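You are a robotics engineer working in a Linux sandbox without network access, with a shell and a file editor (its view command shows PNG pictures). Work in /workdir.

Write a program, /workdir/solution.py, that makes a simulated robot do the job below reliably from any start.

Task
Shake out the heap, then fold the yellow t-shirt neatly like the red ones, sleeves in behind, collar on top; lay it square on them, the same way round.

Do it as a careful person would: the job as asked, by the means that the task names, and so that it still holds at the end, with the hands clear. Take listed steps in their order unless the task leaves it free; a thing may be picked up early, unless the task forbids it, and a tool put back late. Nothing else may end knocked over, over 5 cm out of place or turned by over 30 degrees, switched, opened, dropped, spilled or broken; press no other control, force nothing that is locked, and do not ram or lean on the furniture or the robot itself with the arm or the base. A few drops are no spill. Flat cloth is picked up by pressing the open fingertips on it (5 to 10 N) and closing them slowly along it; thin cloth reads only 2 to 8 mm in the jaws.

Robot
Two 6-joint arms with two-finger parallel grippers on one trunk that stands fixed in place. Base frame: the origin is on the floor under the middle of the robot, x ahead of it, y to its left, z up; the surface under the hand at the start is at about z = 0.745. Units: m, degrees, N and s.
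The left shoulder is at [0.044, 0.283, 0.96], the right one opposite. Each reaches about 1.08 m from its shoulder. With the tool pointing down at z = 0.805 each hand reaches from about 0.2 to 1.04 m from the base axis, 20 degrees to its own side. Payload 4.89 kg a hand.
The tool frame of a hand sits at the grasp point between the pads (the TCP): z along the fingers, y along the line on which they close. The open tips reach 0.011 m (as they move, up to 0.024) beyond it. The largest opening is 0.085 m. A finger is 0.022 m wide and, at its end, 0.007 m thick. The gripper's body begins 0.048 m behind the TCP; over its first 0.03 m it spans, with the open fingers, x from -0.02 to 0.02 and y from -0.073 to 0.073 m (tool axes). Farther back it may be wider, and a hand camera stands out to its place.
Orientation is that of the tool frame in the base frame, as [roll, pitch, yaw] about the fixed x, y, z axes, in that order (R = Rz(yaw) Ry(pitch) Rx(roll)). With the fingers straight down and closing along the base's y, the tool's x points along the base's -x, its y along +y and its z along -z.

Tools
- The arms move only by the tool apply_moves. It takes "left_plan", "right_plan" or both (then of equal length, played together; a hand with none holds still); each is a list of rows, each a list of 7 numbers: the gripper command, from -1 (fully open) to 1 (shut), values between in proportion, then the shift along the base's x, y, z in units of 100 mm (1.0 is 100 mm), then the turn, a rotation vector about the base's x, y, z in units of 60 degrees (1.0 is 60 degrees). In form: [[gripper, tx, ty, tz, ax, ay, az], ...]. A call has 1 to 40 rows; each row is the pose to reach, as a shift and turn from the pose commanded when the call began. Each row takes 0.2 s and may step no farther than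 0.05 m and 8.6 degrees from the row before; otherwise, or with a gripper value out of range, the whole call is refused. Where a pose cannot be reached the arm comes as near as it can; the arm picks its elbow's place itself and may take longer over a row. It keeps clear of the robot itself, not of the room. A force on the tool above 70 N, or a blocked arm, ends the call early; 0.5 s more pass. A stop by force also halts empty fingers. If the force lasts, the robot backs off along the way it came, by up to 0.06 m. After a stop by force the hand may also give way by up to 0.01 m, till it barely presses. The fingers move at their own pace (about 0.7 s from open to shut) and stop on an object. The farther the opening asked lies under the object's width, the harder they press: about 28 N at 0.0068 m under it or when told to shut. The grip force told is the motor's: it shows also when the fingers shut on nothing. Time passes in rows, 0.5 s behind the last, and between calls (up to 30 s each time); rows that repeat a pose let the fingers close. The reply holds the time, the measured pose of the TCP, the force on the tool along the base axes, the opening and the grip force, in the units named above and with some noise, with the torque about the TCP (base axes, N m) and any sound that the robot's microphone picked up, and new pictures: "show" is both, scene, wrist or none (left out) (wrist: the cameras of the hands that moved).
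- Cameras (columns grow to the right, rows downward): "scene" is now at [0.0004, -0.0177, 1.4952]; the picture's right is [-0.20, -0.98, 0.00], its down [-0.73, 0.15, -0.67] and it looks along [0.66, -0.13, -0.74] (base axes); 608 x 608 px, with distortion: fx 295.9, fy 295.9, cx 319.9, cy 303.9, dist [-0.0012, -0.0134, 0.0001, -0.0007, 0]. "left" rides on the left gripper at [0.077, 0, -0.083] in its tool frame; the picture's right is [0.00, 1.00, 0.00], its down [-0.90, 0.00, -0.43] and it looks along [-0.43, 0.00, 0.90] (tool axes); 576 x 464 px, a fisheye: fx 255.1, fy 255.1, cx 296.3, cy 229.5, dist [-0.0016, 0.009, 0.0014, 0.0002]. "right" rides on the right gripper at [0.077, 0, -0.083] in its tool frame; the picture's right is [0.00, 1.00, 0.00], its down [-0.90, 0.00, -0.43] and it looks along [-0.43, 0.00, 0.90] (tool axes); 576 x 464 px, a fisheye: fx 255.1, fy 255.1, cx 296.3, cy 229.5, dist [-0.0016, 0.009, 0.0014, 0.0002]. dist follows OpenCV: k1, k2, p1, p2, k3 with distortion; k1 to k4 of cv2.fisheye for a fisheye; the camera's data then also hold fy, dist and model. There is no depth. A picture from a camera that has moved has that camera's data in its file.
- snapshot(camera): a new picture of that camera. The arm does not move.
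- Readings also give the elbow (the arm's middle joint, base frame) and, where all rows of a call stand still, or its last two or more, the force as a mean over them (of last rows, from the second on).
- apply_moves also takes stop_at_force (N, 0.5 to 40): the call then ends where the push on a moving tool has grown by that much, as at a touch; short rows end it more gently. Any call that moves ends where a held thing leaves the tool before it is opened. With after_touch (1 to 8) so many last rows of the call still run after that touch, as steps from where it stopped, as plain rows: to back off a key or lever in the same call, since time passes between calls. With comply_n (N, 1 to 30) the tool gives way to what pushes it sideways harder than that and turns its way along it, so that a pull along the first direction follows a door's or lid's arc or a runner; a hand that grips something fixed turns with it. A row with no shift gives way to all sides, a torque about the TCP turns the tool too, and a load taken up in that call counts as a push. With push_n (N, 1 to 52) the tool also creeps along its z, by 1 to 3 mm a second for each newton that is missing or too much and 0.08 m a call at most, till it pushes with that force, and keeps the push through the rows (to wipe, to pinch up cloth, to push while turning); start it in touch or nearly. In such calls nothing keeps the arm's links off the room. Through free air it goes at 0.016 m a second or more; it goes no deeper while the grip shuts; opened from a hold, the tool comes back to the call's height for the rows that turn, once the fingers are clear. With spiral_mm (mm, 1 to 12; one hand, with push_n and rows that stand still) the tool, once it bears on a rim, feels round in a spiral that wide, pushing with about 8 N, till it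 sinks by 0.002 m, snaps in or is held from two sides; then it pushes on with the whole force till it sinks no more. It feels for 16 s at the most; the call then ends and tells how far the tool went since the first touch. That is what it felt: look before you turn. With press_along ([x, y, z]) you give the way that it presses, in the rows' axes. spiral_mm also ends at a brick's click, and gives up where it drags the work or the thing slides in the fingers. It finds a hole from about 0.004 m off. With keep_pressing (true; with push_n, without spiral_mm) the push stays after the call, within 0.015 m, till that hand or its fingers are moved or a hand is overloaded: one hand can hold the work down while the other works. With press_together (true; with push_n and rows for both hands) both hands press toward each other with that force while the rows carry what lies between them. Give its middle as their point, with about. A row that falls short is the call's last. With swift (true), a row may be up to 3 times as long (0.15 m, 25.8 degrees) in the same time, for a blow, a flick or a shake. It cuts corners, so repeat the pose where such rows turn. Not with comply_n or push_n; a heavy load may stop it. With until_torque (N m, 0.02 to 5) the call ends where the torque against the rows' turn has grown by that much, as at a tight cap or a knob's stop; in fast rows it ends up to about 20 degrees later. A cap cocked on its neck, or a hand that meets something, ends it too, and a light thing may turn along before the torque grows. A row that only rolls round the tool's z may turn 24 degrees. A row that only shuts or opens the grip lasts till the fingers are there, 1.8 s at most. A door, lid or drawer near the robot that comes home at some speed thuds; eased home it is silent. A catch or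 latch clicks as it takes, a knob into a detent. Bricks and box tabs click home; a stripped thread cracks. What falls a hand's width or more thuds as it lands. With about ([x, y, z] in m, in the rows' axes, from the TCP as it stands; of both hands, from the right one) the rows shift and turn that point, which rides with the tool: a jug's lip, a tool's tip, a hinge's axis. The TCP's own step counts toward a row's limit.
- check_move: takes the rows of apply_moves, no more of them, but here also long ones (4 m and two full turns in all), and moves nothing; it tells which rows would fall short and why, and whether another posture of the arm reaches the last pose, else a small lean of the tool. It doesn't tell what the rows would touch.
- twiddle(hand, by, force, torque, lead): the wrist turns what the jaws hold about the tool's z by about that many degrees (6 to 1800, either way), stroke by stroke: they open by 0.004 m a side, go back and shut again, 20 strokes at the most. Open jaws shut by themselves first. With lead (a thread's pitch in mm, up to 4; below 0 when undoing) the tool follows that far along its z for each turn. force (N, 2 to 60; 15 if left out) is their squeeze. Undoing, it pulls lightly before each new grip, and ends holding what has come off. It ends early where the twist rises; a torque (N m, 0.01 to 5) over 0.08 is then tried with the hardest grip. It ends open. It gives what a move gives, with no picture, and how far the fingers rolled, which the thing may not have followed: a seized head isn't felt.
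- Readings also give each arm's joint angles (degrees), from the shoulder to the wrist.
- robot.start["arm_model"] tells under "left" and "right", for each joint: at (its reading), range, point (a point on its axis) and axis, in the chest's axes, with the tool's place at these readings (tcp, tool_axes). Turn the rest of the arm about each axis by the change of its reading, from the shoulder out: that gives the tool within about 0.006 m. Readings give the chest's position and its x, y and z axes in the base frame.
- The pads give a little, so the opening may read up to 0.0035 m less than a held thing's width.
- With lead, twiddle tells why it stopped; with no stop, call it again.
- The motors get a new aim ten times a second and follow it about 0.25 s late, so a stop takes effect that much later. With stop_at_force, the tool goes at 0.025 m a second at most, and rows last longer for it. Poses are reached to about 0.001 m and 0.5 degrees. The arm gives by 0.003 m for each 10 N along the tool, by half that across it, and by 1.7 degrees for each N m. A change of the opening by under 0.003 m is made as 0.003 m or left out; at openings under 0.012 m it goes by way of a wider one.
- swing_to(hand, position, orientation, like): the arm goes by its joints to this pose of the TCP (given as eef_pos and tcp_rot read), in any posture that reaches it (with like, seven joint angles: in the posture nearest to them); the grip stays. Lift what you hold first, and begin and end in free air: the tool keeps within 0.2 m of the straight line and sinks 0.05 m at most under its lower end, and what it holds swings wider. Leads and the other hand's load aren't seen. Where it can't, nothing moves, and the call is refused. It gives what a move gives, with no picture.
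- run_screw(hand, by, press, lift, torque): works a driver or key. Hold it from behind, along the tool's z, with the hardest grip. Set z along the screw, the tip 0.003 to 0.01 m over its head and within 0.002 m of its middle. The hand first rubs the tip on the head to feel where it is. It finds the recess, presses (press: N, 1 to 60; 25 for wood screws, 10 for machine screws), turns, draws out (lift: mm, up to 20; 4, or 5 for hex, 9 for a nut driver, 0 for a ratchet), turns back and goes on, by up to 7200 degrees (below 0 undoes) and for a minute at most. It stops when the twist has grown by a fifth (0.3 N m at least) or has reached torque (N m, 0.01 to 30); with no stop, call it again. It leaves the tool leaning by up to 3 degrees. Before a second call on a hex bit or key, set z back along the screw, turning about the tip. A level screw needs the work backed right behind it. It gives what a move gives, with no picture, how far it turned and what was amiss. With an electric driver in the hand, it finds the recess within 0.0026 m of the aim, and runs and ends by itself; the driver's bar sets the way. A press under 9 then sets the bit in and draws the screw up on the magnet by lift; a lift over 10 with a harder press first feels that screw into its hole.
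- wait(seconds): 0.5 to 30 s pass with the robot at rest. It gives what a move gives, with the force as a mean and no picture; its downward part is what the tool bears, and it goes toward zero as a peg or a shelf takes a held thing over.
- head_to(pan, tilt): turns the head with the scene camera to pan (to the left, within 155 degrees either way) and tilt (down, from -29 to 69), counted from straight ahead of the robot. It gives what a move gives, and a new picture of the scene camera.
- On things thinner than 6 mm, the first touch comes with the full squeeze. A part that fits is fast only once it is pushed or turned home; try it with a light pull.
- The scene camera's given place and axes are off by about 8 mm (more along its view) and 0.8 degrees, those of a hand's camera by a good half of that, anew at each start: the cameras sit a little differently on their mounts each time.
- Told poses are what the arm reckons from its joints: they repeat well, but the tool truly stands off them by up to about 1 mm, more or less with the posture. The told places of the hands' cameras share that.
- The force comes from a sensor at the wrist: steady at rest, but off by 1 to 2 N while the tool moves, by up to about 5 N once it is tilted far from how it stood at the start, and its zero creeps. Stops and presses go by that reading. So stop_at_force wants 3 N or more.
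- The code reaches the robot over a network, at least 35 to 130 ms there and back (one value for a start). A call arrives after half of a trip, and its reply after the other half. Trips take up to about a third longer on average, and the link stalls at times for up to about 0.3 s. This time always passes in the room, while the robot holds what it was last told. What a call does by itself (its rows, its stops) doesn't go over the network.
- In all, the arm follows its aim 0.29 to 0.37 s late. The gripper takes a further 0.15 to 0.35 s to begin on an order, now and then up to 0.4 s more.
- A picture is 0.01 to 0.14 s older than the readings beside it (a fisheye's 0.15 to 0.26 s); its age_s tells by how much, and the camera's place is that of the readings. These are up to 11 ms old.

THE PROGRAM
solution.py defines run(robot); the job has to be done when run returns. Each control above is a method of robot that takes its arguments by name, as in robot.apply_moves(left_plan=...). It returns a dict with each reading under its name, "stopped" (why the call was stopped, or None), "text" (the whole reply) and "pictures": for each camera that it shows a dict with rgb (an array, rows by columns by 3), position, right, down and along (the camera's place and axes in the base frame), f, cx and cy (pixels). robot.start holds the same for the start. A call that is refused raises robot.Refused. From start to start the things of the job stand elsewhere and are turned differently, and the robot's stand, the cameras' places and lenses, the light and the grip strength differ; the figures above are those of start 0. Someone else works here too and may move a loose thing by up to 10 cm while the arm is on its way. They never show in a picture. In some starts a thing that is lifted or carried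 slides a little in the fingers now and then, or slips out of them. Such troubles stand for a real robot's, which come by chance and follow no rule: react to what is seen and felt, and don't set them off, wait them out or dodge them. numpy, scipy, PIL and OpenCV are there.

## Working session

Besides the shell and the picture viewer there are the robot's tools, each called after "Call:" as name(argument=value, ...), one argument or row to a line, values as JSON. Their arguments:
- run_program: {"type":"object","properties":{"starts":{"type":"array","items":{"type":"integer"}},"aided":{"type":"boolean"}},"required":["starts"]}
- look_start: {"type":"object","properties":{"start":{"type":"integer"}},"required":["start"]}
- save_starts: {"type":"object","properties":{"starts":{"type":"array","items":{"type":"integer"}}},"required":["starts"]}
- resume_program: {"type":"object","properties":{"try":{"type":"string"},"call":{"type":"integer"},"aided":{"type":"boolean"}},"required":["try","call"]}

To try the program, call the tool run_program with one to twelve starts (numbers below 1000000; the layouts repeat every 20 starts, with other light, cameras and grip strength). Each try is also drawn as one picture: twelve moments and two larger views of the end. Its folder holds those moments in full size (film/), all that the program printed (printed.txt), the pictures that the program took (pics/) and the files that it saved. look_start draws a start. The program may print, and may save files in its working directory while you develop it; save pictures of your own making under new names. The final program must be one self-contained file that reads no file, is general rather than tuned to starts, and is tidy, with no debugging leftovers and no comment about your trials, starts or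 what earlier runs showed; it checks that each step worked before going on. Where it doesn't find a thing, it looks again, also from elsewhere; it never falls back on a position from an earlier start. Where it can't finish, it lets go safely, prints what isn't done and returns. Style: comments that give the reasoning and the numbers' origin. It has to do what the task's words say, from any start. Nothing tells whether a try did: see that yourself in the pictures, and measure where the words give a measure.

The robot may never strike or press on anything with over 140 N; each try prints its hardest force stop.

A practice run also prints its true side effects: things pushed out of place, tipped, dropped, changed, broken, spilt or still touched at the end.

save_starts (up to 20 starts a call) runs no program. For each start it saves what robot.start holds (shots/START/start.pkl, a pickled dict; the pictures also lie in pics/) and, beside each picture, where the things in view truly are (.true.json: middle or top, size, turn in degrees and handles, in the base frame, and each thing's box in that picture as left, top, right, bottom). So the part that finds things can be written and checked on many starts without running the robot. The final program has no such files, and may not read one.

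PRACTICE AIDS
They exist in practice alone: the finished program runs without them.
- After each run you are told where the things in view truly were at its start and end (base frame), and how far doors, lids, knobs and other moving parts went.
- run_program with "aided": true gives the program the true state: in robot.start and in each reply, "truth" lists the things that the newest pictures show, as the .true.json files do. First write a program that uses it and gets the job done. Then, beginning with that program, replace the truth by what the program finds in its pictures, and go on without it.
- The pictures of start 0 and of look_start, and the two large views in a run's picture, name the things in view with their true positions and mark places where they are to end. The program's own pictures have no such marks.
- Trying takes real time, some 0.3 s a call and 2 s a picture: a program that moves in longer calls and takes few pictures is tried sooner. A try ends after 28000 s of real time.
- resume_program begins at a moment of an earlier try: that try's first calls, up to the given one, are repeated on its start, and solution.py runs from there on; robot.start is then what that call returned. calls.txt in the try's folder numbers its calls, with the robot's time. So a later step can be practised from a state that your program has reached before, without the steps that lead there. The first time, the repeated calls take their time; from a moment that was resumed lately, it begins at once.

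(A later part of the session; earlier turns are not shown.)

```bash
cd /workdir && cat src/see.py src/find.py
```

```text
TOP = 0.745
def project(cam, P):
    d = np.asarray(P, float) - cam["position"]
    x, y, z = d @ cam["right"], d @ cam["down"], d @ cam["along"]
    k = cam["dist"]
    if cam["model"] == "fisheye":
        r = np.hypot(x, y) + 1e-12; t = np.arctan2(r, z)
        g = t * (1 + k[0] * t**2 + k[1] * t**4 + k[2] * t**6 + k[3] * t**8) / r
        u, v, ok = x * g, y * g, t < 1.08
    else:
        a, b = x / np.maximum(z, 1e-3), y / np.maximum(z, 1e-3); r2 = a * a + b * b
        g = 1 + k[0] * r2 + k[1] * r2**2 + k[4] * r2**3
        u = a * g + 2 * k[2] * a * b + k[3] * (r2 + 2 * a * a)
        v = b * g + k[2] * (r2 + 2 * b * b) + 2 * k[3] * a * b
        ok = (z > 0.02) & (r2 < 2.8)
    u, v = cam["f"] * u + cam["cx"], cam["fy"] * v + cam["cy"]
    H, W = cam["rgb"].shape[:2]
    return u, v, ok & (u > 1) & (u < W - 2) & (v > 1) & (v < H - 2)

def side(d):
    return np.array([-d[1], d[0]])
def heading(a):
    return np.array([np.cos(a), np.sin(a)])
def at(p, z):
    return np.array([p[0], p[1], z])
def disc(r):
    return cv2.getStructuringElement(cv2.MORPH_ELLIPSE, (2 * int(r) + 1,) * 2)
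def opened(m, r):
    return cv2.morphologyEx(m.astype(np.uint8), cv2.MORPH_OPEN, disc(r)) > 0
def closed(m, r):
    return cv2.morphologyEx(m.astype(np.uint8), cv2.MORPH_CLOSE, disc(r)) > 0
def grown(m, r):
    return cv2.dilate(m.astype(np.uint8), disc(r)) > 0
def largest(m):
    n, lab, st, _ = cv2.connectedComponentsWithStats(m.astype(np.uint8))
    return ndi.binary_fill_holes(lab == 1 + np.argmax(st[1:, 4])) if n > 1 else np.zeros(m.shape, bool)

class View:
    """A picture redrawn on a plane, true to scale."""
    def __init__(s, cam, centre, half, res=0.002, z=TOP, up=(1.0, 0.0)):
        s.cam, s.centre, s.res, s.z = cam, np.asarray(centre, float)[:2], res, z
        s.n = int(round(half / res)); s.up = unit(up); s.left = side(s.up)
        c, r = np.meshgrid(np.arange(2 * s.n + 1), np.arange(2 * s.n + 1))
        s.xy = s.world(np.dstack([c, r]))
        u, v, s.seen = project(cam, np.dstack([s.xy, np.full(c.shape, z)]))
        s.rgb = cv2.remap(cam["rgb"], np.where(s.seen, u, -9).astype(np.float32), v.astype(np.float32), cv2.INTER_LINEAR)
        f = np.log(cv2.GaussianBlur(s.rgb.astype(np.float32), (0, 0), 0.8) + 4)
        a, b = f[..., 0] - f[..., 1], f[..., 2] - f[..., 1]
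        s.light, s.a, s.b = f[..., 1], a, b
        lit = s.seen & (f.max(-1) > np.log(30))
        s.yellow = lit & (-b - 1.8 * a > 0.27) & (b < -0.42) & (a > -0.12)
        s.red = lit & (a + 0.5 * b > 0.22) & (a > 0.3)
        s.green = lit & (a < -0.15) & (b < -0.1)
        s.blue = lit & (b - a > 0.25) & (b > 0.08)
        s.wood = lit & (b < -0.19) & (a > 0) & ~s.yellow & ~s.red
    def world(s, px):
        px = np.asarray(px, float)
        return s.centre + s.res * ((s.n - px[..., 1:2]) * s.up + (s.n - px[..., 0:1]) * s.left)
    def pixel(s, p):
        d = (np.asarray(p, float)[..., :2] - s.centre) / s.res
        return np.stack([s.n - d @ s.left, s.n - d @ s.up], -1)
    def value(s, img, p):
        px = s.pixel(p)
        return ndi.map_coordinates(img.astype(np.float32), [px[..., 1], px[..., 0]], order=1)
    def outline(s, m):
        cs = cv2.findContours(m.astype(np.uint8), cv2.RETR_EXTERNAL, cv2.CHAIN_APPROX_NONE)[0]
        return s.world(max(cs, key=cv2.contourArea)[:, 0])
    def area(s, m):
        return m.sum() * s.res**2
    def shirt(s):
        y = opened(s.yellow, max(1, 0.002 / s.res))
        return largest(y | (closed(y | s.blue, 0.004 / s.res) & ndi.binary_fill_holes(closed(y, 0.03 / s.res))))

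class Table:
    def __init__(s, corner, angle):
        s.o, s.angle = np.asarray(corner, float), angle
        s.u = heading(angle); s.v = -side(s.u)
    def at(s, u, v):
        return s.o + u * s.u + v * s.v
    def uv(s, p):
        d = np.asarray(p)[..., :2] - s.o
        return np.stack([d @ s.u, d @ s.v], -1)

def find_table(cams, heap):
    views = [View(c, heap + [0, -0.15], 0.85, 0.004, TOP) for c in cams]
    maps = []
    for w in views:
        near = w.wood & (np.linalg.norm(w.xy - heap, axis=-1) < 0.3)
        if near.sum() < 500: continue
        level = np.percentile(w.light[near], 70)
        top = np.clip(1 + (w.light - level) / 0.9, 0, 1.2) * np.clip(w.b / np.median(w.b[near]), 0, 1) * w.wood
        maps.append((w, top))
    best = (-1, None)
    def score(angles, us, vs):
        best = (-1, None)
        run = np.arange(0.03, 0.7, 0.01)
        for ang in angles:
            T = Table(heap, ang); U, V = np.arange(-0.72, 0.72, 0.004), np.arange(-0.44, 0.72, 0.004)
            P = heap + U[:, None, None] * T.u + V[None, :, None] * T.v
            front = left = 0
            for w, top in maps:
                g = w.value(top, P); ok = w.value(w.seen & ~grown(w.yellow | w.green | w.red, 3), P) > 0.5
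                front = front + np.clip(np.roll(g, -2, 0) - np.roll(g, 2, 0), 0, 0.4) * ok * (np.roll(g, -8, 0) > 0.45)
                left = left + np.clip(np.roll(g, -2, 1) - np.roll(g, 2, 1), 0, 0.4) * ok * (np.roll(g, -4, 1) > 0.45)
            F, L = np.cumsum(ndi.gaussian_filter1d(front, 1, axis=0), 1), np.cumsum(ndi.gaussian_filter1d(left, 1, axis=1), 0)
            n = 170
            S = (F[:-n, n:] - F[:-n, :-n]) + (L[n:, :-n] - L[:-n, :-n])
            S[U[:-n] > -0.1] = 0; S[:, V[:-n] > 0] = 0
            i, j = np.unravel_index(np.argmax(S), S.shape)
            if S[i, j] > best[0]: best = (S[i, j], Table(T.at(U[i], V[j]), ang))
        return best
    _, T = score(np.radians(np.arange(-60, 61, 3.0)), 0, 0)
    q, T = score(T.angle + np.radians(np.arange(-2, 2.1, 0.5)), 0, 0)
    return T, q
def find_tip(w, m):
    """the part of the outline that stands out farthest from the bulk"""
    depth = ndi.distance_transform_edt(m)
    core = opened(m, 0.62 * depth.max())
    out, (r, c) = ndi.distance_transform_edt(~core, return_indices=True)
    out = out * m
    n, lab = cv2.connectedComponents((out > 0.45 * out.max()).astype(np.uint8))
    part = lab == 1 + np.argmax([(out[lab == k] ** 2).sum() for k in range(1, n)])
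    d = unit((w.xy[part] - w.xy[r[part], c[part]]).mean(0))
    return end_of(w.xy[part], d), d

def end_of(P, d):
    a = P @ d; near = P[a > a.max() - 0.025]
    return d * a.max() + side(d) * (near @ side(d)).mean()

def fit_line(P):
    keep = np.ones(len(P), bool)
    for tol in (0.012, 0.006, 0.004):
        c = P[keep].mean(0); d = np.linalg.svd(P[keep] - c, full_matrices=False)[2][0]
        e = np.abs((P - c) @ side(d)); keep = e < max(tol, np.median(e))
    return c, d

def meet(a, b):
    return a[0] + a[1] * ((b[0] - a[0]) @ side(b[1])) / (a[1] @ side(b[1]))

def find_hem(w, m):
    """two square corners with a straight edge of the hem's width between: (corner, corner, inward) or None"""
    P = w.outline(opened(m, 0.004 / w.res))
    poly = cv2.approxPolyDP(P.astype(np.float32), 0.016, True)[:, 0].astype(float)
    best, found = 0.0, None
    for i in range(len(poly)):
        for j in range(i):
            a, b = poly[i], poly[j]; L = dist(a, b)
            if not 0.29 < L < 0.39: continue
            d = (b - a) / L; n = side(d)
            if w.value(m, np.array([(a + b) / 2 + 0.05 * n]))[0] < 0.5: n = -n
            g = lambda xs, ys: w.value(m, a + xs[:, None, None] * d + ys[None, :, None] * n).mean()
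            across, deep = np.linspace(0.02, L - 0.02, 20), np.linspace(0.02, 0.11, 8)
            q = min(g(across, deep), 1 - g(across, np.array([-0.022, -0.035])), 1 - g(np.array([-0.03]), deep), 1 - g(np.array([L + 0.03]), deep),
                    g(across[:2], deep), g(across[-2:], deep))
            if q > max(best, 0.8):
                x, y = (P - a) @ d, (P - a) @ n
                hem = fit_line(P[(x > 0.03) & (x < L - 0.03) & (abs(y) < 0.03)])
                sides = [P[(abs(x - e) < 0.04) & (y > 0.02) & (y < 0.11)] for e in (0, L)]
                if min(map(len, sides)) < 10: continue
                best, found = q, (meet(hem, fit_line(sides[0])), meet(hem, fit_line(sides[1])), side(hem[1]) * np.sign(side(hem[1]) @ n))
    return found

class Frame:
    """origin, `up` toward the collar, and `left` of it"""
    def __init__(s, o, up):
        s.o, s.up = np.asarray(o, float), unit(up); s.left = side(s.up)
    def at(s, x, y):
        return s.o + x * s.left + y * s.up
    def xy(s, P):
        return np.stack([(P - s.o) @ s.left, (P - s.o) @ s.up], -1)

def find_pile(w):
    m = largest(opened(w.red | (w.blue & grown(w.red, 0.01 / w.res)), 0.004 / w.res))
    if not 0.035 < w.area(m) < 0.075: return None
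    spot = w.blue & m
    if w.area(spot) < 0.001: return None
    P = w.outline(m); rough = unit(w.xy[m].mean(0) - w.xy[spot].mean(0))
    best = None
    for a in np.radians(np.arange(-30, 30.1, 0.5)) + np.arctan2(rough[1], rough[0]):
        q = Frame([0, 0], heading(a)).xy(P); lo, hi = np.percentile(q, 3, axis=0), np.percentile(q, 97, axis=0)
        e = np.minimum(np.minimum(abs(q - lo), abs(q - hi)).min(1), 0.012).mean()
        if best is None or e < best[0]: best = (e, a, lo, hi)
    _, a, lo, hi = best
    F = Frame([0, 0], heading(a)); F = Frame(F.at(*(lo + hi) / 2), F.up); F.size = hi - lo
    return F
```

```bash
cd /workdir && cat src/kin.py src/move.py
```

```text
UPPER, FORE, SIDE, WRIST, HAND = 0.425, 0.392, 0.134, 0.100, 0.242
BASE = {"left": np.array([0.06, 0.42, 0.96]), "right": np.array([0.06, -0.42, 0.96])}

def tool(across, lean=(0.0, 0.0)):
    """Fingers down, closing along `across`, then leaned: lean (degrees, horizontal) is the way the fingers point."""
    y = at(unit(across), 0); lean = np.asarray(lean, float)
    upright = Rot.from_matrix(np.column_stack([np.cross(y, -Z), y, -Z]))
    return Rot.from_rotvec(np.stack([lean[..., 1], -lean[..., 0], 0 * lean[..., 0]], -1), degrees=True) * upright

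def over(x, limit, scale):
    return np.maximum(0, (x - limit) / scale) ** 2

def posture(h, p, R, table):
    """cost, and balls that cover the arm, for tool orientations R at p"""
    s = 1.0 if h == "right" else -1.0
    M = R.as_matrix().reshape(-1, 3, 3); x, y, z = M[..., 0], M[..., 1], M[..., 2]
    dot = lambda a, b: (a * b).sum(-1)
    p5 = p - HAND * z
    d = p5 - BASE[h]; r = np.hypot(d[:, 0], d[:, 1])
    a = np.arctan2(d[:, 1], d[:, 0]) - s * np.arcsin(np.minimum(SIDE / r, 1))
    f = np.stack([np.cos(a), np.sin(a), 0 * a], -1); n = np.cross(Z, f)
    w = np.cross(z, n); sw = np.linalg.norm(w, axis=-1); w /= sw[:, None] + 1e-9
    p4 = p5 - WRIST * w
    u, v = dot(p4 - BASE[h], f), p4[:, 2] - BASE[h][2]; span = np.hypot(u, v)
    el = np.arccos(np.clip((span**2 - UPPER**2 - FORE**2) / (2 * UPPER * FORE), -1, 1))
    sh = np.arctan2(u, v) - np.arctan2(FORE * np.sin(el), UPPER + FORE * np.cos(el))
    roll = np.degrees(np.arctan2(-dot(y, w), -dot(x, w)))
    elbow = BASE[h] + UPPER * (np.sin(sh)[:, None] * f + np.cos(sh)[:, None] * Z)
    p3 = p4 - s * SIDE * n
    line = lambda a, b, k: [a + (b - a) * t for t in np.linspace(0, 1, k)]
    lens = p + 0.077 * x - 0.083 * z
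    balls = np.stack(line(BASE[h] + s * SIDE * n, elbow + s * SIDE * n, 6) + line(elbow, p3, 7) + line(p3, p4 + 0.02 * s * n, 3)[1:]
                     + line(p5 + 0.02 * -z, p - 0.07 * z, 4) + [lens, p + 0 * z], 1)
    uv = table.uv(balls)
    shelf = np.minimum(np.minimum(uv[..., 0] - SHELF_U, SHELF_V - uv[..., 1]), balls[..., 2] - SHELF_Z) + RADII
    cost = (over(span, 0.785, 0.02) + over(-span, -0.23, 0.04) + over(-r, -0.20, 0.03) + over(-sw, -0.6, 0.2)
            + over(np.abs(roll), 140, 22) + over(shelf.max(-1), -0.03, 0.025) + over((uv[..., 0] + RADII).max(-1), 0.7, 0.04)
            + over((TOP + RADII - balls[..., 2])[:, :-1].max(-1), -0.02, 0.015) + over(-u, -0.05, 0.05))
    return cost, balls, roll
RADII = np.array([0.06] * 6 + [0.06] + [0.05] * 6 + [0.05] * 2 + [0.05, 0.045, 0.045, 0.05] + [0.025, 0.02])
SHELF_U, SHELF_V, SHELF_Z = 0.46, 0.0, 1.03

def crowding(a, b):
    gap = np.linalg.norm(a[:, None, :, None] - b[None, :, None], axis=-1) - RADII[:, None] - RADII
    return over(-gap.min((2, 3)), -0.06, 0.035)

class Goal:
    """Where a TCP should be, how it closes, and how it may lean."""
    def __init__(s, p, across, width=None, lean=(0, 0), level=False):
        s.p, s.across, s.width, s.lean, s.level = np.asarray(p, float), unit(across), width, np.asarray(lean, float), level
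    def choices(s):
        if s.level:
            leans = np.arange(-40, 41, 5.0)[:, None] * side(s.across)
        else:
            rings = [(0, 1), (10, 8), (20, 8), (32, 12), (45, 12), (60, 12)]
            leans = np.array([s.lean] + [r * heading(2 * np.pi * (k / n)) for r, n in rings for k in range(n)])
        return leans, (np.linalg.norm(leans - s.lean, axis=1) / (35 if s.level else 70)) ** 2

def solve(goals, table, still={}, last={}):
    """Best leans for simultaneous goals {hand: Goal}; `still` holds the balls of an arm that stays."""
    opt = {}
    for h, g in goals.items():
        leans, cost = g.choices(); R = tool(g.across, leans)
        c, balls, _ = posture(h, g.p, R, table)
        soft = cost + (0.3 * (np.linalg.norm(leans - last[h], axis=1) / 70) ** 2 if h in last else 0)
        for b in still.values():
            c = c + crowding(balls, b)[:, 0]
        keep = np.argsort(c + soft)[:25]
        opt[h] = (leans[keep], c[keep], soft[keep], balls[keep])
    if len(opt) == 1:
        (h, (leans, c, soft, _)), = opt.items()
        return {h: leans[0]}, c[0], soft[0]
    (la, ca, sa, ba), (lb, cb, sb, bb) = opt["left"], opt["right"]
    hard = ca[:, None] + cb + crowding(ba, bb); soft = sa[:, None] + sb
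    i, j = np.unravel_index(np.argmin(hard + soft), hard.shape)
    return {"left": la[i], "right": lb[j]}, hard[i, j], soft[i, j]
class Arms:
    def __init__(s, robot):
        s.robot, s.last, s.table = robot, robot.start, None
        s.aim = {h: s.measured(h) for h in HANDS}
        s.width = {h: (SHUT if s.last[h + "_gripper_force"] > 1 else s.last[h + "_gripper_width"]) for h in HANDS}
        s.holding = {h: s.width[h] == SHUT for h in HANDS}
    def measured(s, h):
        return np.array(s.last[h + "_eef_pos"]), Rot.from_euler("xyz", s.last[h + "_tcp_rot"], degrees=True)
    def pos(s, h):
        return s.aim[h][0].copy()
    def lean(s, h):
        z = s.aim[h][1].apply(Z)
        return unit(z[:2]) * np.degrees(np.arccos(np.clip(-z[2], -1, 1)))
    def across(s, h):
        l = s.lean(h)
        return unit((Rot.from_rotvec([-l[1], l[0], 0], degrees=True) * s.aim[h][1]).apply([0, 1, 0])[:2])
    def force(s, h):
        return np.array(s.last[h + "_wrist_force"])
    def body(s, h):
        return posture(h, *s.aim[h], s.table)[1]
    def snap(s, camera):
        return s.robot.snapshot(camera=camera)["pictures"][camera]
    def send(s, rows, **options):
        """rows: {hand: [(position, Rotation, opening)]}"""
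        n = len(next(iter(rows.values())))
        for i in range(0, n, 40):
            plans = {h + "_plan": [[float(np.clip(1 - 2 * w / 0.085, -1, 1)), *((p - s.aim[h][0]) * 10).tolist(),
                                    *((R * s.aim[h][1].inv()).as_rotvec(degrees=True) / 60).tolist()] for p, R, w in rows[h][i:i + 40]] for h in rows}
            s.last = s.robot.apply_moves(**plans, **options)
            short = False
            for h in rows:
                p, R, s.width[h] = rows[h][i:i + 40][-1]
                q, Q = s.measured(h)
                off = dist(p, q) > 0.015 or (Q * R.inv()).magnitude() > 0.1
                s.aim[h] = (q, Q) if s.last["stopped"] or off else (p, R)
                short |= off
            dbg_move(s, rows, short)
            for h in HANDS:
                if s.holding[h] and s.last[h + "_gripper_width"] < 0.0008:
                    s.holding[h] = False
                    raise Setback(f"the cloth slipped out of the {h} hand")
            if s.last["stopped"] and "as much as was asked" in s.last["stopped"]:
                return s.last
            if s.last["stopped"] or short:
                raise Setback(s.last["stopped"] or "an arm fell short of its pose")
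        return s.last
    def run(s, keys, step=0.045, **options):
        """keys: [{hand: (position, (across, lean), opening)}]; straight lines between them"""
        hands = list(keys[0]); rows = {h: [] for h in hands}
        now = {h: (s.pos(h), s.across(h), s.lean(h), s.width[h]) for h in hands}
        for key in keys:
            nxt = {h: tuple(now[h][k] if v is None else v for k, v in enumerate(key[h])) for h in hands}
            turn = {h: s.turn(h, now[h], nxt[h]) for h in hands}
            n = max(max(1, dist(nxt[h][0], now[h][0]) / step, (abs(np.degrees(turn[h])) + dist(nxt[h][2], now[h][2])) / 8.0) for h in hands)
            n = int(np.ceil(n - 1e-6))
            for h in hands:
                (p, a, l, _), (q, _, m, w) = now[h], nxt[h]
                for t in np.arange(1, n + 1) / n:
                    rows[h].append((p + t * (q - p), tool(heading(np.arctan2(a[1], a[0]) + t * turn[h]), l + t * (m - l)), w))
            now = nxt
        return s.send(rows, **options)
    def turn(s, h, a, b):
        """the yaw from a to b that keeps the last joint inside its range"""
        roll = [posture(h, p, tool(across, lean), s.table)[2][0] for p, across, lean, _ in (a, b)]
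        yaw = np.arctan2(side(a[1]) @ b[1], a[1] @ b[1])
        return yaw + 2 * np.pi * np.round((np.radians(roll[1] - roll[0]) * ROLL_SIGN - yaw) / (2 * np.pi))
    def plan(s, steps, alone=False):
        """steps: [{hand: Goal}] -> keys, worst strain, sum of costs"""
        hands = list(steps[0])
        still = {h: s.body(h) for h in HANDS if h not in hands and not alone}
        keys, worst, total, last = [], 0, 0, {}
        for goals in steps:
            last, hard, soft = solve(goals, s.table, still, last)
            keys.append({h: (g.p, g.across, last[h], g.width) for h, g in goals.items()})
            worst, total = max(worst, hard), total + hard + soft
        return keys, worst, total / len(steps)
    def go(s, steps, **options):
        keys, worst, _ = s.plan(steps)
        dbg_plan(keys, worst)
        return s.run(keys, **options)
    def shift(s, moves, width=None, **options):
        return s.run([{h: (s.pos(h) + d, None, None, width) for h, d in moves.items()}], **options)
ROLL_SIGN = 1
```

```bash
cd /workdir && cat src/job.py
```

```text
PINCH_Z, HOVER, PILE_TOP = 0.0235, 0.075, TOP + 0.041

class Grasp:
    def __init__(s, p, axis, opening, edges=(), tip=None, inner=None, z=TOP, press=6.0):
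        s.p, s.axis, s.opening, s.edges, s.tip, s.inner, s.z, s.press = np.array(p, float), unit(axis), opening, edges, tip, inner, z, press

def facing(h, p, axis):
    """the closing direction along this axis that puts the camera on the arm's own side"""
    home = unit(BASE[h][:2] - p[:2]) + [0, 0.4 if h == "left" else -0.4]
    return unit(axis) * (1 if side(axis) @ home > 0 else -1)

class Job:
    def __init__(s, robot):
        s.robot, s.arms = robot, Arms(robot)

    def survey(s):
        cams = list(s.robot.start["pictures"].values())
        w = View(s.robot.start["pictures"]["scene"], [0.65, -0.1], 0.7, 0.004, TOP + 0.03)
        heap = w.xy[w.shirt()].mean(0)
        s.T, q = find_table(cams, heap); s.arms.table = s.T
        note("table", s.T.o, np.degrees(s.T.angle), q)
        return heap

    def rise(s, hands, z):
        A = s.arms
        return [{h: Goal(at(A.pos(h), max(z, A.pos(h)[2])), A.across(h), None, A.lean(h)) for h in hands}] if any(A.pos(h)[2] < z - 0.02 for h in hands) else []

    def overview(s, centre=None, name="look", z=TOP + 0.003):
        A, T = s.arms, s.T
        c = T.at(0.25, 0.25) if centre is None else centre
        A.go(s.rise(HANDS, 0.86) + [{"left": Goal(at(T.at(0.2, -0.1), 1.1), -T.v, 0.085), "right": Goal(at(c, 1.14), -T.v, 0.085)}], show="wrist")
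        w = View(A.last["pictures"]["right"], c, 0.42, 0.002, z, T.u); m = w.shirt()
        dbg_truth(A, name); dbg_view(name, w)
        return w, m

    def aim(s, g, cam):
        """correct a grasp from the hand's own close view"""
        w = View(cam, g.p, 0.09, 0.001, g.z + 0.004); m = opened(w.yellow, 2)
        p = g.p.copy()
        if g.tip is not None:
            d, inset = g.tip; q = w.xy - g.p
            near = largest(m & (abs(q @ side(d)) < 0.05) & (abs(q @ d - inset) < 0.045))
            if not near.any(): raise Setback("the cloth is not where it was")
            p = end_of(w.xy[near], d) - inset * d
        for d, inset in g.edges:
            back = sum((-0.015 * e for e, _ in g.edges if e is not d), np.zeros(2))
            run = np.arange(-0.035, 0.04, 0.001) + inset
            line = w.value(m, g.p + back + run[:, None, None] * d + np.linspace(-0.008, 0.008, 7)[:, None] * side(d)).mean(1)
            if line[:5].mean() < 0.5 or line[-5:].mean() > 0.5:
                dbg_view("aimfail", w, m, [g.p]); raise Setback("the cloth is not where it was")
            p += d * (run[0] + 0.001 * line.sum() - inset)
        dbg_view("aim", w, m, [g.p, p]); note("  aim", p - g.p)
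        return p

    def pinch(s, grasps):
        A = s.arms; hands = list(grasps)
        goal = lambda h, g: Goal(at(g.p, g.z + PINCH_Z), facing(h, g.p, g.axis), g.opening, level=True)
        (key,), worst, _ = A.plan([{h: goal(h, g) for h, g in grasps.items()}]); dbg_plan([key], worst)
        tips = {h: np.radians(np.linalg.norm(key[h][2])) for h in hands}
        tips = {h: PINCH_Z * np.cos(a) + 0.009 * np.sin(a) for h, a in tips.items()}
        above = {h: Goal(key[h][0] + HOVER * Z, key[h][1], grasps[h].opening, key[h][2], level=True) for h in hands}
        keys = A.plan(s.rise(hands, TOP + 0.1) + [above])[0]
        A.run(keys, show="wrist")
        free = {h: A.force(h)[2] for h in hands}
        for h, g in grasps.items():
            g.p = s.aim(g, A.last["pictures"][h])
        A.run([{h: (at(g.p, g.z + tips[h] + dz), None, key[h][2], None) for h, g in grasps.items()} for dz in (0.03, 0.008, 0.0005)])
        for _ in range(3):
            miss = {h: grasps[h].press - (A.force(h)[2] - free[h]) for h in hands}
            if all(abs(e) < 3 for e in miss.values()): break
            A.shift({h: -Z * np.clip(e * 0.0004, -0.005, 0.003) for h, e in miss.items()})
        if V("anchor") and all(g.inner is not None for g in grasps.values()):
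            p0 = {h: A.pos(h) for h in hands}; fr = (0.75, 0.5, 0.0)
            A.run([{h: (p0[h] + at(g.inner, 0) * g.opening / 2 * t, None, None, g.opening * f) for h, g in grasps.items()} for f, t in ((0.7, 0), (0.42, 0.15), (0, 0.4), (0, 0.6), (0, 0.8), (0, 0.9))])
        A.shift({h: 0 * Z for h in hands}, SHUT, show="wrist" if V("pics") else "none")
        for h in hands:
            A.holding[h] = A.last[h + "_gripper_width"] > 0.001
        if not all(A.holding[h] for h in hands):
            raise Setback("a pinch caught no cloth")

    def release(s, hands, opening=0.03, then=None):
        A = s.arms
        for h in hands: A.holding[h] = False
        A.shift({h: 0 * Z for h in hands}, opening)

    def shake(s, hands, d, swing=0.05):
        A = s.arms
        moves = [swing * k * at(d, 0.4) for k in (1, 1, -1, -1, 1, 1, -1, -1, 0, 0, 0)]
        A.send({h: [(A.pos(h) + m, A.aim[h][1], SHUT) for m in moves] for h in hands}, swift=True)

    def pair(s, mid, along, gap, z, lean=(0, 0), dz=0.0, across=None):
        """goals for both hands, `gap` apart on a line along which the right hand lies"""
        A = s.arms; out = {}
        for h, k in (("left", -1), ("right", 1)):
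            p = at(mid + k * along * gap / 2, z + (dz if k > 0 else 0))
            out[h] = Goal(p, A.across(h) if across is None else across[h], None, lean)
        return out

    def tauten(s, most):
        A = s.arms; d = A.pos("right") - A.pos("left"); more = (most - np.linalg.norm(d)) / 2
        A.shift({"left": -unit(d) * more, "right": unit(d) * more}, stop_at_force=3.5)
        if A.last["stopped"]: A.shift({"left": unit(d) * 0.005, "right": -unit(d) * 0.005})
        return dist(A.pos("right"), A.pos("left"))

    def spread(s, gap, hang):
        A, T = s.arms, s.T
        across = {h: facing(h, A.pos(h), T.u) for h in HANDS}
        across = {h: A.across(h) for h in HANDS}
        g = lambda u, z, gap, dz=0: s.pair(T.at(u, 0.22), T.v, gap, z, dz=dz, across=across)
        A.go([g(0.27, TOP + 0.22, min(gap, dist(A.pos("left"), A.pos("right"))) - 0.04), g(0.3, TOP + hang + 0.06, gap - 0.05)])
        gap = s.tauten(gap + 0.03); note("gap", gap)
        s.shake(HANDS, T.u)
        A.go([g(0.39, TOP + hang + 0.02, gap), g(0.16, TOP + 0.13, gap), g(0.11, TOP + 0.055, gap, 0.03)])

    def unfold(s, heap):
        A, T = s.arms, s.T
        w, m = s.overview(heap + 0.1 * T.v - 0.03 * T.u, "heap", TOP + 0.02)
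        tip, d = find_tip(w, m)
        s.pinch({"right": Grasp(tip - 0.018 * d, side(d), 0.05, tip=(d, 0.018), z=TOP + 0.002)})
        a = A.across("right")
        A.go([{"right": Goal(at(A.pos("right"), 0.9), a)}, {"right": Goal(at(T.at(0.25, 0.18), 1.1), a)}, {"right": Goal(at(T.at(0.25, 0.16), 1.34), a)}])
        s.shake(["right"], T.u, 0.04)
        look = Goal(at(T.at(0.25, 0.05), 0.95), facing("left", T.at(0.25, 0.05), T.u), 0.05)
        A.go([{"right": Goal(at(T.at(0.25, 0.10), 1.30), a)}, {"right": Goal(at(T.at(0.25, 0.44), 1.05), a)}])
        A.go([{"left": look}], show="wrist")
        w = View(A.last["pictures"]["left"], T.at(0.25, 0.15), 0.22, 0.002, TOP + 0.004); m = w.shirt()
        tip = end_of(w.xy[m], -T.v); dbg_view("dangle", w, m, [tip]); dbg_truth(A, "dangle")
        s.pinch({"left": Grasp(tip + 0.016 * T.v, T.u, 0.045, tip=(-T.v, 0.016))})
        s.spread(0.51, 0.32)
        line = A.pos("left")[:2], A.pos("right")[:2]
        s.release(["left"])
        A.go(s.rise(["left"], 0.88) + [{"left": Goal(at(T.at(0.25, 0.12), 1.05), -T.v, 0.085)}], show="wrist")
        w = View(A.last["pictures"]["left"], T.at(0.25, 0.2), 0.36, 0.002, TOP + 0.004); m = w.shirt()
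        P = w.xy[m]; out = (P - line[0]) @ T.u
        d = unit(T.u - 0.5 * T.v); far = P[out > out.max() - 0.06]
        tip = end_of(far, d); dbg_view("sleeve", w, m, [tip]); dbg_truth(A, "sleeve")
        s.pinch({"left": Grasp(tip - 0.02 * d, side(d), 0.045, tip=(d, 0.02))})
        s.spread(0.45, 0.36)
        s.release(HANDS)

    def lay_flat(s):
        A, T = s.arms, s.T
        w, m = s.overview(name="hem")
        hem = find_hem(w, m)
        if hem is None: raise Setback("no hem")
        a, b, n = hem
        if (b - a) @ T.v < 0: a, b = b, a
        d = unit(b - a); op = V("hemopen"); ins = op / 2 - 0.003
        s.pinch({h: Grasp(c + ins * k * d + 0.012 * n, d, op, edges=[(-k * d, ins), (-n, 0.012)], inner=k * d) for h, c, k in (("left", a, 1), ("right", b, -1))})
        gap = dist(A.pos("left"), A.pos("right")) - (0 if V("anchor") else V("slack"))
        mid = (A.pos("left") + A.pos("right"))[:2] / 2
        across = {h: facing(h, T.at(0.4, 0.2), T.v) for h in HANDS}
        g = lambda u, z, lean=(0, 0): s.pair(T.at(u, 0.23), T.v, gap, z, lean, across=across)
        A.go([s.pair(mid + 0.02 * n, d, gap, TOP + 0.1), g(0.25, TOP + 0.3), g(0.22, TOP + 0.56)])
        s.shake(HANDS, T.u)
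        A.go([g(0.0, TOP + 0.53)], show="scene")
        A.go([g(0.0, TOP + 0.50), g(0.44, TOP + 0.06), g(0.475, TOP + 0.030)])
        s.release(HANDS)

    def fit_flat(s, w, m):
        hem = find_hem(w, m)
        if hem is None: raise Setback("no hem")
        a, b, n = hem; F = Frame((a + b) / 2, n); P = w.outline(m); q = F.xy(P)
        sides = [fit_line(P[(k * q[:, 0] > 0.12) & (q[:, 1] > 0.04) & (q[:, 1] < 0.24)]) for k in (1, -1)]
        up = unit(sum(d * np.sign(d @ n) for _, d in sides))
        F = Frame(meet(((sides[0][0] + sides[1][0]) / 2, up), (a, unit(b - a))), up); q = F.xy(P)
        F.length = q[:, 1].max(); F.width = abs((sides[0][0] - sides[1][0]) @ F.left)
        note("flat", F.o, F.up, F.length, F.width)
        return F

    def best(s, options, steps_of):
        scored = [(s.arms.plan(steps_of(o))[2], k) for k, o in enumerate(options)]
        note("  options", [round(float(c), 2) for c, _ in scored])
        return options[min(scored)[1]]

    def fold_side(s, F, k, w, m):
        A = s.arms; out = k * F.left
        q = F.xy(w.outline(m)); x, y = k * q[:, 0], q[:, 1]
        ys = F.length - V("sleeve_y"); xs = x[abs(y - ys) < 0.008].max()
        xh = np.median(x[(x > 0.1) & (y > 0.02) & (y < 0.05)])
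        yh = np.median(y[(x > xh - 0.04) & (x < xh - 0.015) & (y < 0.03)]) + V("hem_y")
        op = V("open"); ins = op / 2 - 0.003
        spots = [Grasp(F.at(k * (xs - ins), ys), out, op, edges=[(out, ins)], inner=-out), Grasp(F.at(k * (xh - ins), yh), out, op, edges=[(out, ins)], inner=-out)]
        grasps = s.best([dict(zip(HANDS, spots)), dict(zip(HANDS, spots[::-1]))], lambda o: [{h: Goal(at(g.p, TOP + PINCH_Z), facing(h, g.p, g.axis), level=True) for h, g in o.items()}])
        s.pinch(grasps)
        line = V("half")
        root = {h: k * F.xy(g.p)[0] - op / 2 for h, g in grasps.items()}
        steps = []
        for a in np.radians([30, 60, 90, 120, 150, 180]):
            step = {}
            for h, g in grasps.items():
                r = root[h] - line; t = a / np.pi
                x = line + r * np.cos(a) + V("roll") * t
                lean = V("lean") * t * t
                tipz = TOP + 0.002 + 0.012 * t + 0.8 * r * np.sin(a)
                p = at(F.at(k * x, F.xy(g.p)[1]), tipz) - PINCH_Z * tool(A.across(h), lean * out).apply(Z)
                step[h] = Goal(p, A.across(h), None, lean * out)
            steps.append(step)
        A.go(steps, step=0.03, show="both" if V("pics") else "none")
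        s.release(HANDS, 0.02)
        if V("sweep"):
            A.shift({h: at(-out * V("sweep"), -0.002) for h in HANDS})

    def fit_strip(s, w, m, F):
        P = w.outline(m); q = F.xy(P); L = q[:, 1].max()
        sides = [fit_line(P[(k * q[:, 0] > 0.05) & (q[:, 1] > 0.03) & (q[:, 1] < L - 0.06)]) for k in (1, -1)]
        up = unit(sum(d * np.sign(d @ F.up) for _, d in sides))
        hem = fit_line(P[(abs(q[:, 0]) < 0.085) & (q[:, 1] < 0.04)])
        G = Frame(meet(((sides[0][0] + sides[1][0]) / 2, up), hem), up); q = G.xy(P)
        G.length = q[:, 1].max()
        G.widths = np.array([np.ptp(q[abs(q[:, 1] - y) < 0.01, 0]) for y in np.linspace(0.025, G.length - 0.05, 6)])
        G.corners = [G.xy(meet(l, hem)) for l in sides]
        note("strip", G.o, G.up, G.length, G.widths)
        return G

    def fold_half(s, G, w, m):
        A = s.arms; q = G.xy(w.outline(m)); op = V("open2"); spots = []
        for k in (1, -1):
            x, y = k * q[:, 0], q[:, 1]; out = k * G.left
            xh = np.median(x[(x > 0.05) & (y > 0.015) & (y < 0.04)]); yh = np.median(y[(x > xh - 0.04) & (x < xh - 0.015) & (y < 0.03)])
            ix, iy = (0.016, op / 2 - 0.003) if V("endgrip") else (op / 2 - 0.003, 0.013)
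            spots.append(Grasp(G.at(k * (xh - ix), yh + iy), G.up if V("endgrip") else out, op, edges=[(out, ix), (-G.up, iy)], inner=G.up if V("endgrip") else -out, z=TOP + 0.002))
        grasps = s.best([dict(zip(HANDS, spots)), dict(zip(HANDS, spots[::-1]))], lambda o: [{h: Goal(at(g.p, TOP + PINCH_Z), facing(h, g.p, g.axis), level=True) for h, g in o.items()}])
        s.pinch(grasps)
        y0 = op - 0.003 if V("endgrip") else 0.02
        y1 = G.length - V("short") - y0; r = (y1 - y0) / 2
        steps = []
        for a in np.radians([20, 45, 70, 90, 110, 135, 160, 180]):
            step = {}
            for h, g in grasps.items():
                t = a / np.pi; lean = -V("lean2") * t * G.up
                x = G.xy(g.p)[0]; x -= np.sign(x) * (0 if V("endgrip") else op / 2 - 0.004)
                p = at(G.at(x, y0 + r * (1 - np.cos(a))), TOP + 0.004 + 0.024 * t + 0.6 * r * np.sin(a)) - PINCH_Z * tool(A.across(h), lean).apply(Z)
                step[h] = Goal(p, A.across(h), None, lean)
            steps.append(step)
        A.go(steps, step=0.035, show="both" if V("pics") else "none")
        s.release(HANDS, 0.025)
        A.shift({h: at(G.up * 0.04, 0.002) for h in HANDS})

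    def fit_packet(s, w, m, up):
        P = w.outline(m); best = None
        for a in np.radians(np.arange(-25, 25.1, 0.5)) + np.arctan2(up[1], up[0]):
            q = Frame([0, 0], heading(a)).xy(P); lo, hi = np.percentile(q, 8, axis=0), np.percentile(q, 92, axis=0)
            e = np.minimum(np.minimum(abs(q - lo), abs(q - hi)).min(1), 0.012).mean()
            if best is None or e < best[0]: best = (e, a, lo, hi, q.min(0), q.max(0))
        _, a, lo, hi, least, most = best
        F = Frame([0, 0], heading(a)); F = Frame(F.at(*(lo + hi) / 2), F.up); F.size = hi - lo; F.out = np.r_[lo - least, most - hi]
        note("packet", F.o, np.degrees(a), F.size, "out", F.out)
        return F

    def look_pile(s, centre, name):
        A, T = s.arms, s.T
        A.go(s.rise(["right"], 0.9) + [{"right": Goal(at(centre + 0.04 * T.u, 1.08), -T.v, 0.085)}], show="wrist")
        w = View(A.last["pictures"]["right"], centre, 0.25, 0.001, PILE_TOP - 0.006, T.u); dbg_truth(A, name); dbg_view(name, w)
        return w

    def carry(s, K, P):
        A = s.arms; op = V("open3"); ins = op / 2 - 0.004
        g = Grasp(K.at(0, -K.size[1] / 2 + ins), K.up, op, edges=[(-K.up, ins)], inner=K.up, z=TOP + 0.002)
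        s.pinch({"right": g})
        L = K.size[1]; a0 = A.across("right"); a1 = facing("right", P.o, P.up)
        a1 = -P.up * np.sign(a0 @ K.up)
        hang = L - op + 0.024
        G = lambda p, z, a, lean=(0, 0): {"right": Goal(at(p, z), a, None, lean)}
        A.go([G(g.p + 0.03 * K.up, TOP + 0.09, a0), G(g.p + 0.14 * K.up, TOP + hang - 0.02, a0), G(g.p + 0.17 * K.up, PILE_TOP + hang + 0.04, a0),
              G(P.at(0, 0.13), PILE_TOP + hang + 0.04, a1)], step=0.03, show="both")
        end = -P.size[1] / 2 + V("back"); lean = V("lean3") * P.up
        A.go([G(P.at(0, 0.13), PILE_TOP + hang, a1), G(P.at(0, end + 0.06), PILE_TOP + 0.08, a1, lean * 0.7), G(P.at(0, end), PILE_TOP + 0.035, a1, lean)], step=0.025, show="both")
        s.release(["right"], 0.03)
        A.shift({"right": at(-P.up * 0.05, 0.02)})

    def run(s):
        heap = s.survey()
        s.unfold(heap)
        s.lay_flat()
        w, m = s.overview(name="flat"); F = s.fit_flat(w, m)
        first = 1 if F.left @ s.T.v > 0 else -1
        s.fold_side(F, first, w, m)
        w, m = s.overview(name="side1")
        s.fold_side(F, -first, w, m)
        w, m = s.overview(name="side2"); G = s.fit_strip(w, m, F)
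        s.fold_half(G, w, m)
        w, m = s.overview(G.at(0, G.length * 0.75) + 0.03 * s.T.u, name="half", z=TOP + 0.01); K = s.fit_packet(w, m, G.up)
        P = find_pile(View(w.cam, s.T.at(0.25, 0.62), 0.3, 0.002, PILE_TOP - 0.006))
        P = find_pile(s.look_pile(P.o, "pile")); note("pile", P.o, P.up, P.size)
        s.carry(K, P)
        w = s.look_pile(P.o, "end"); s.fit_packet(w, w.shirt(), P.up)

def run(robot):
    job = Job(robot)
    try:
        job.run()
    except Setback as e:
        print("setback:", e); note("SETBACK", e); job.arms.snap("scene")
```

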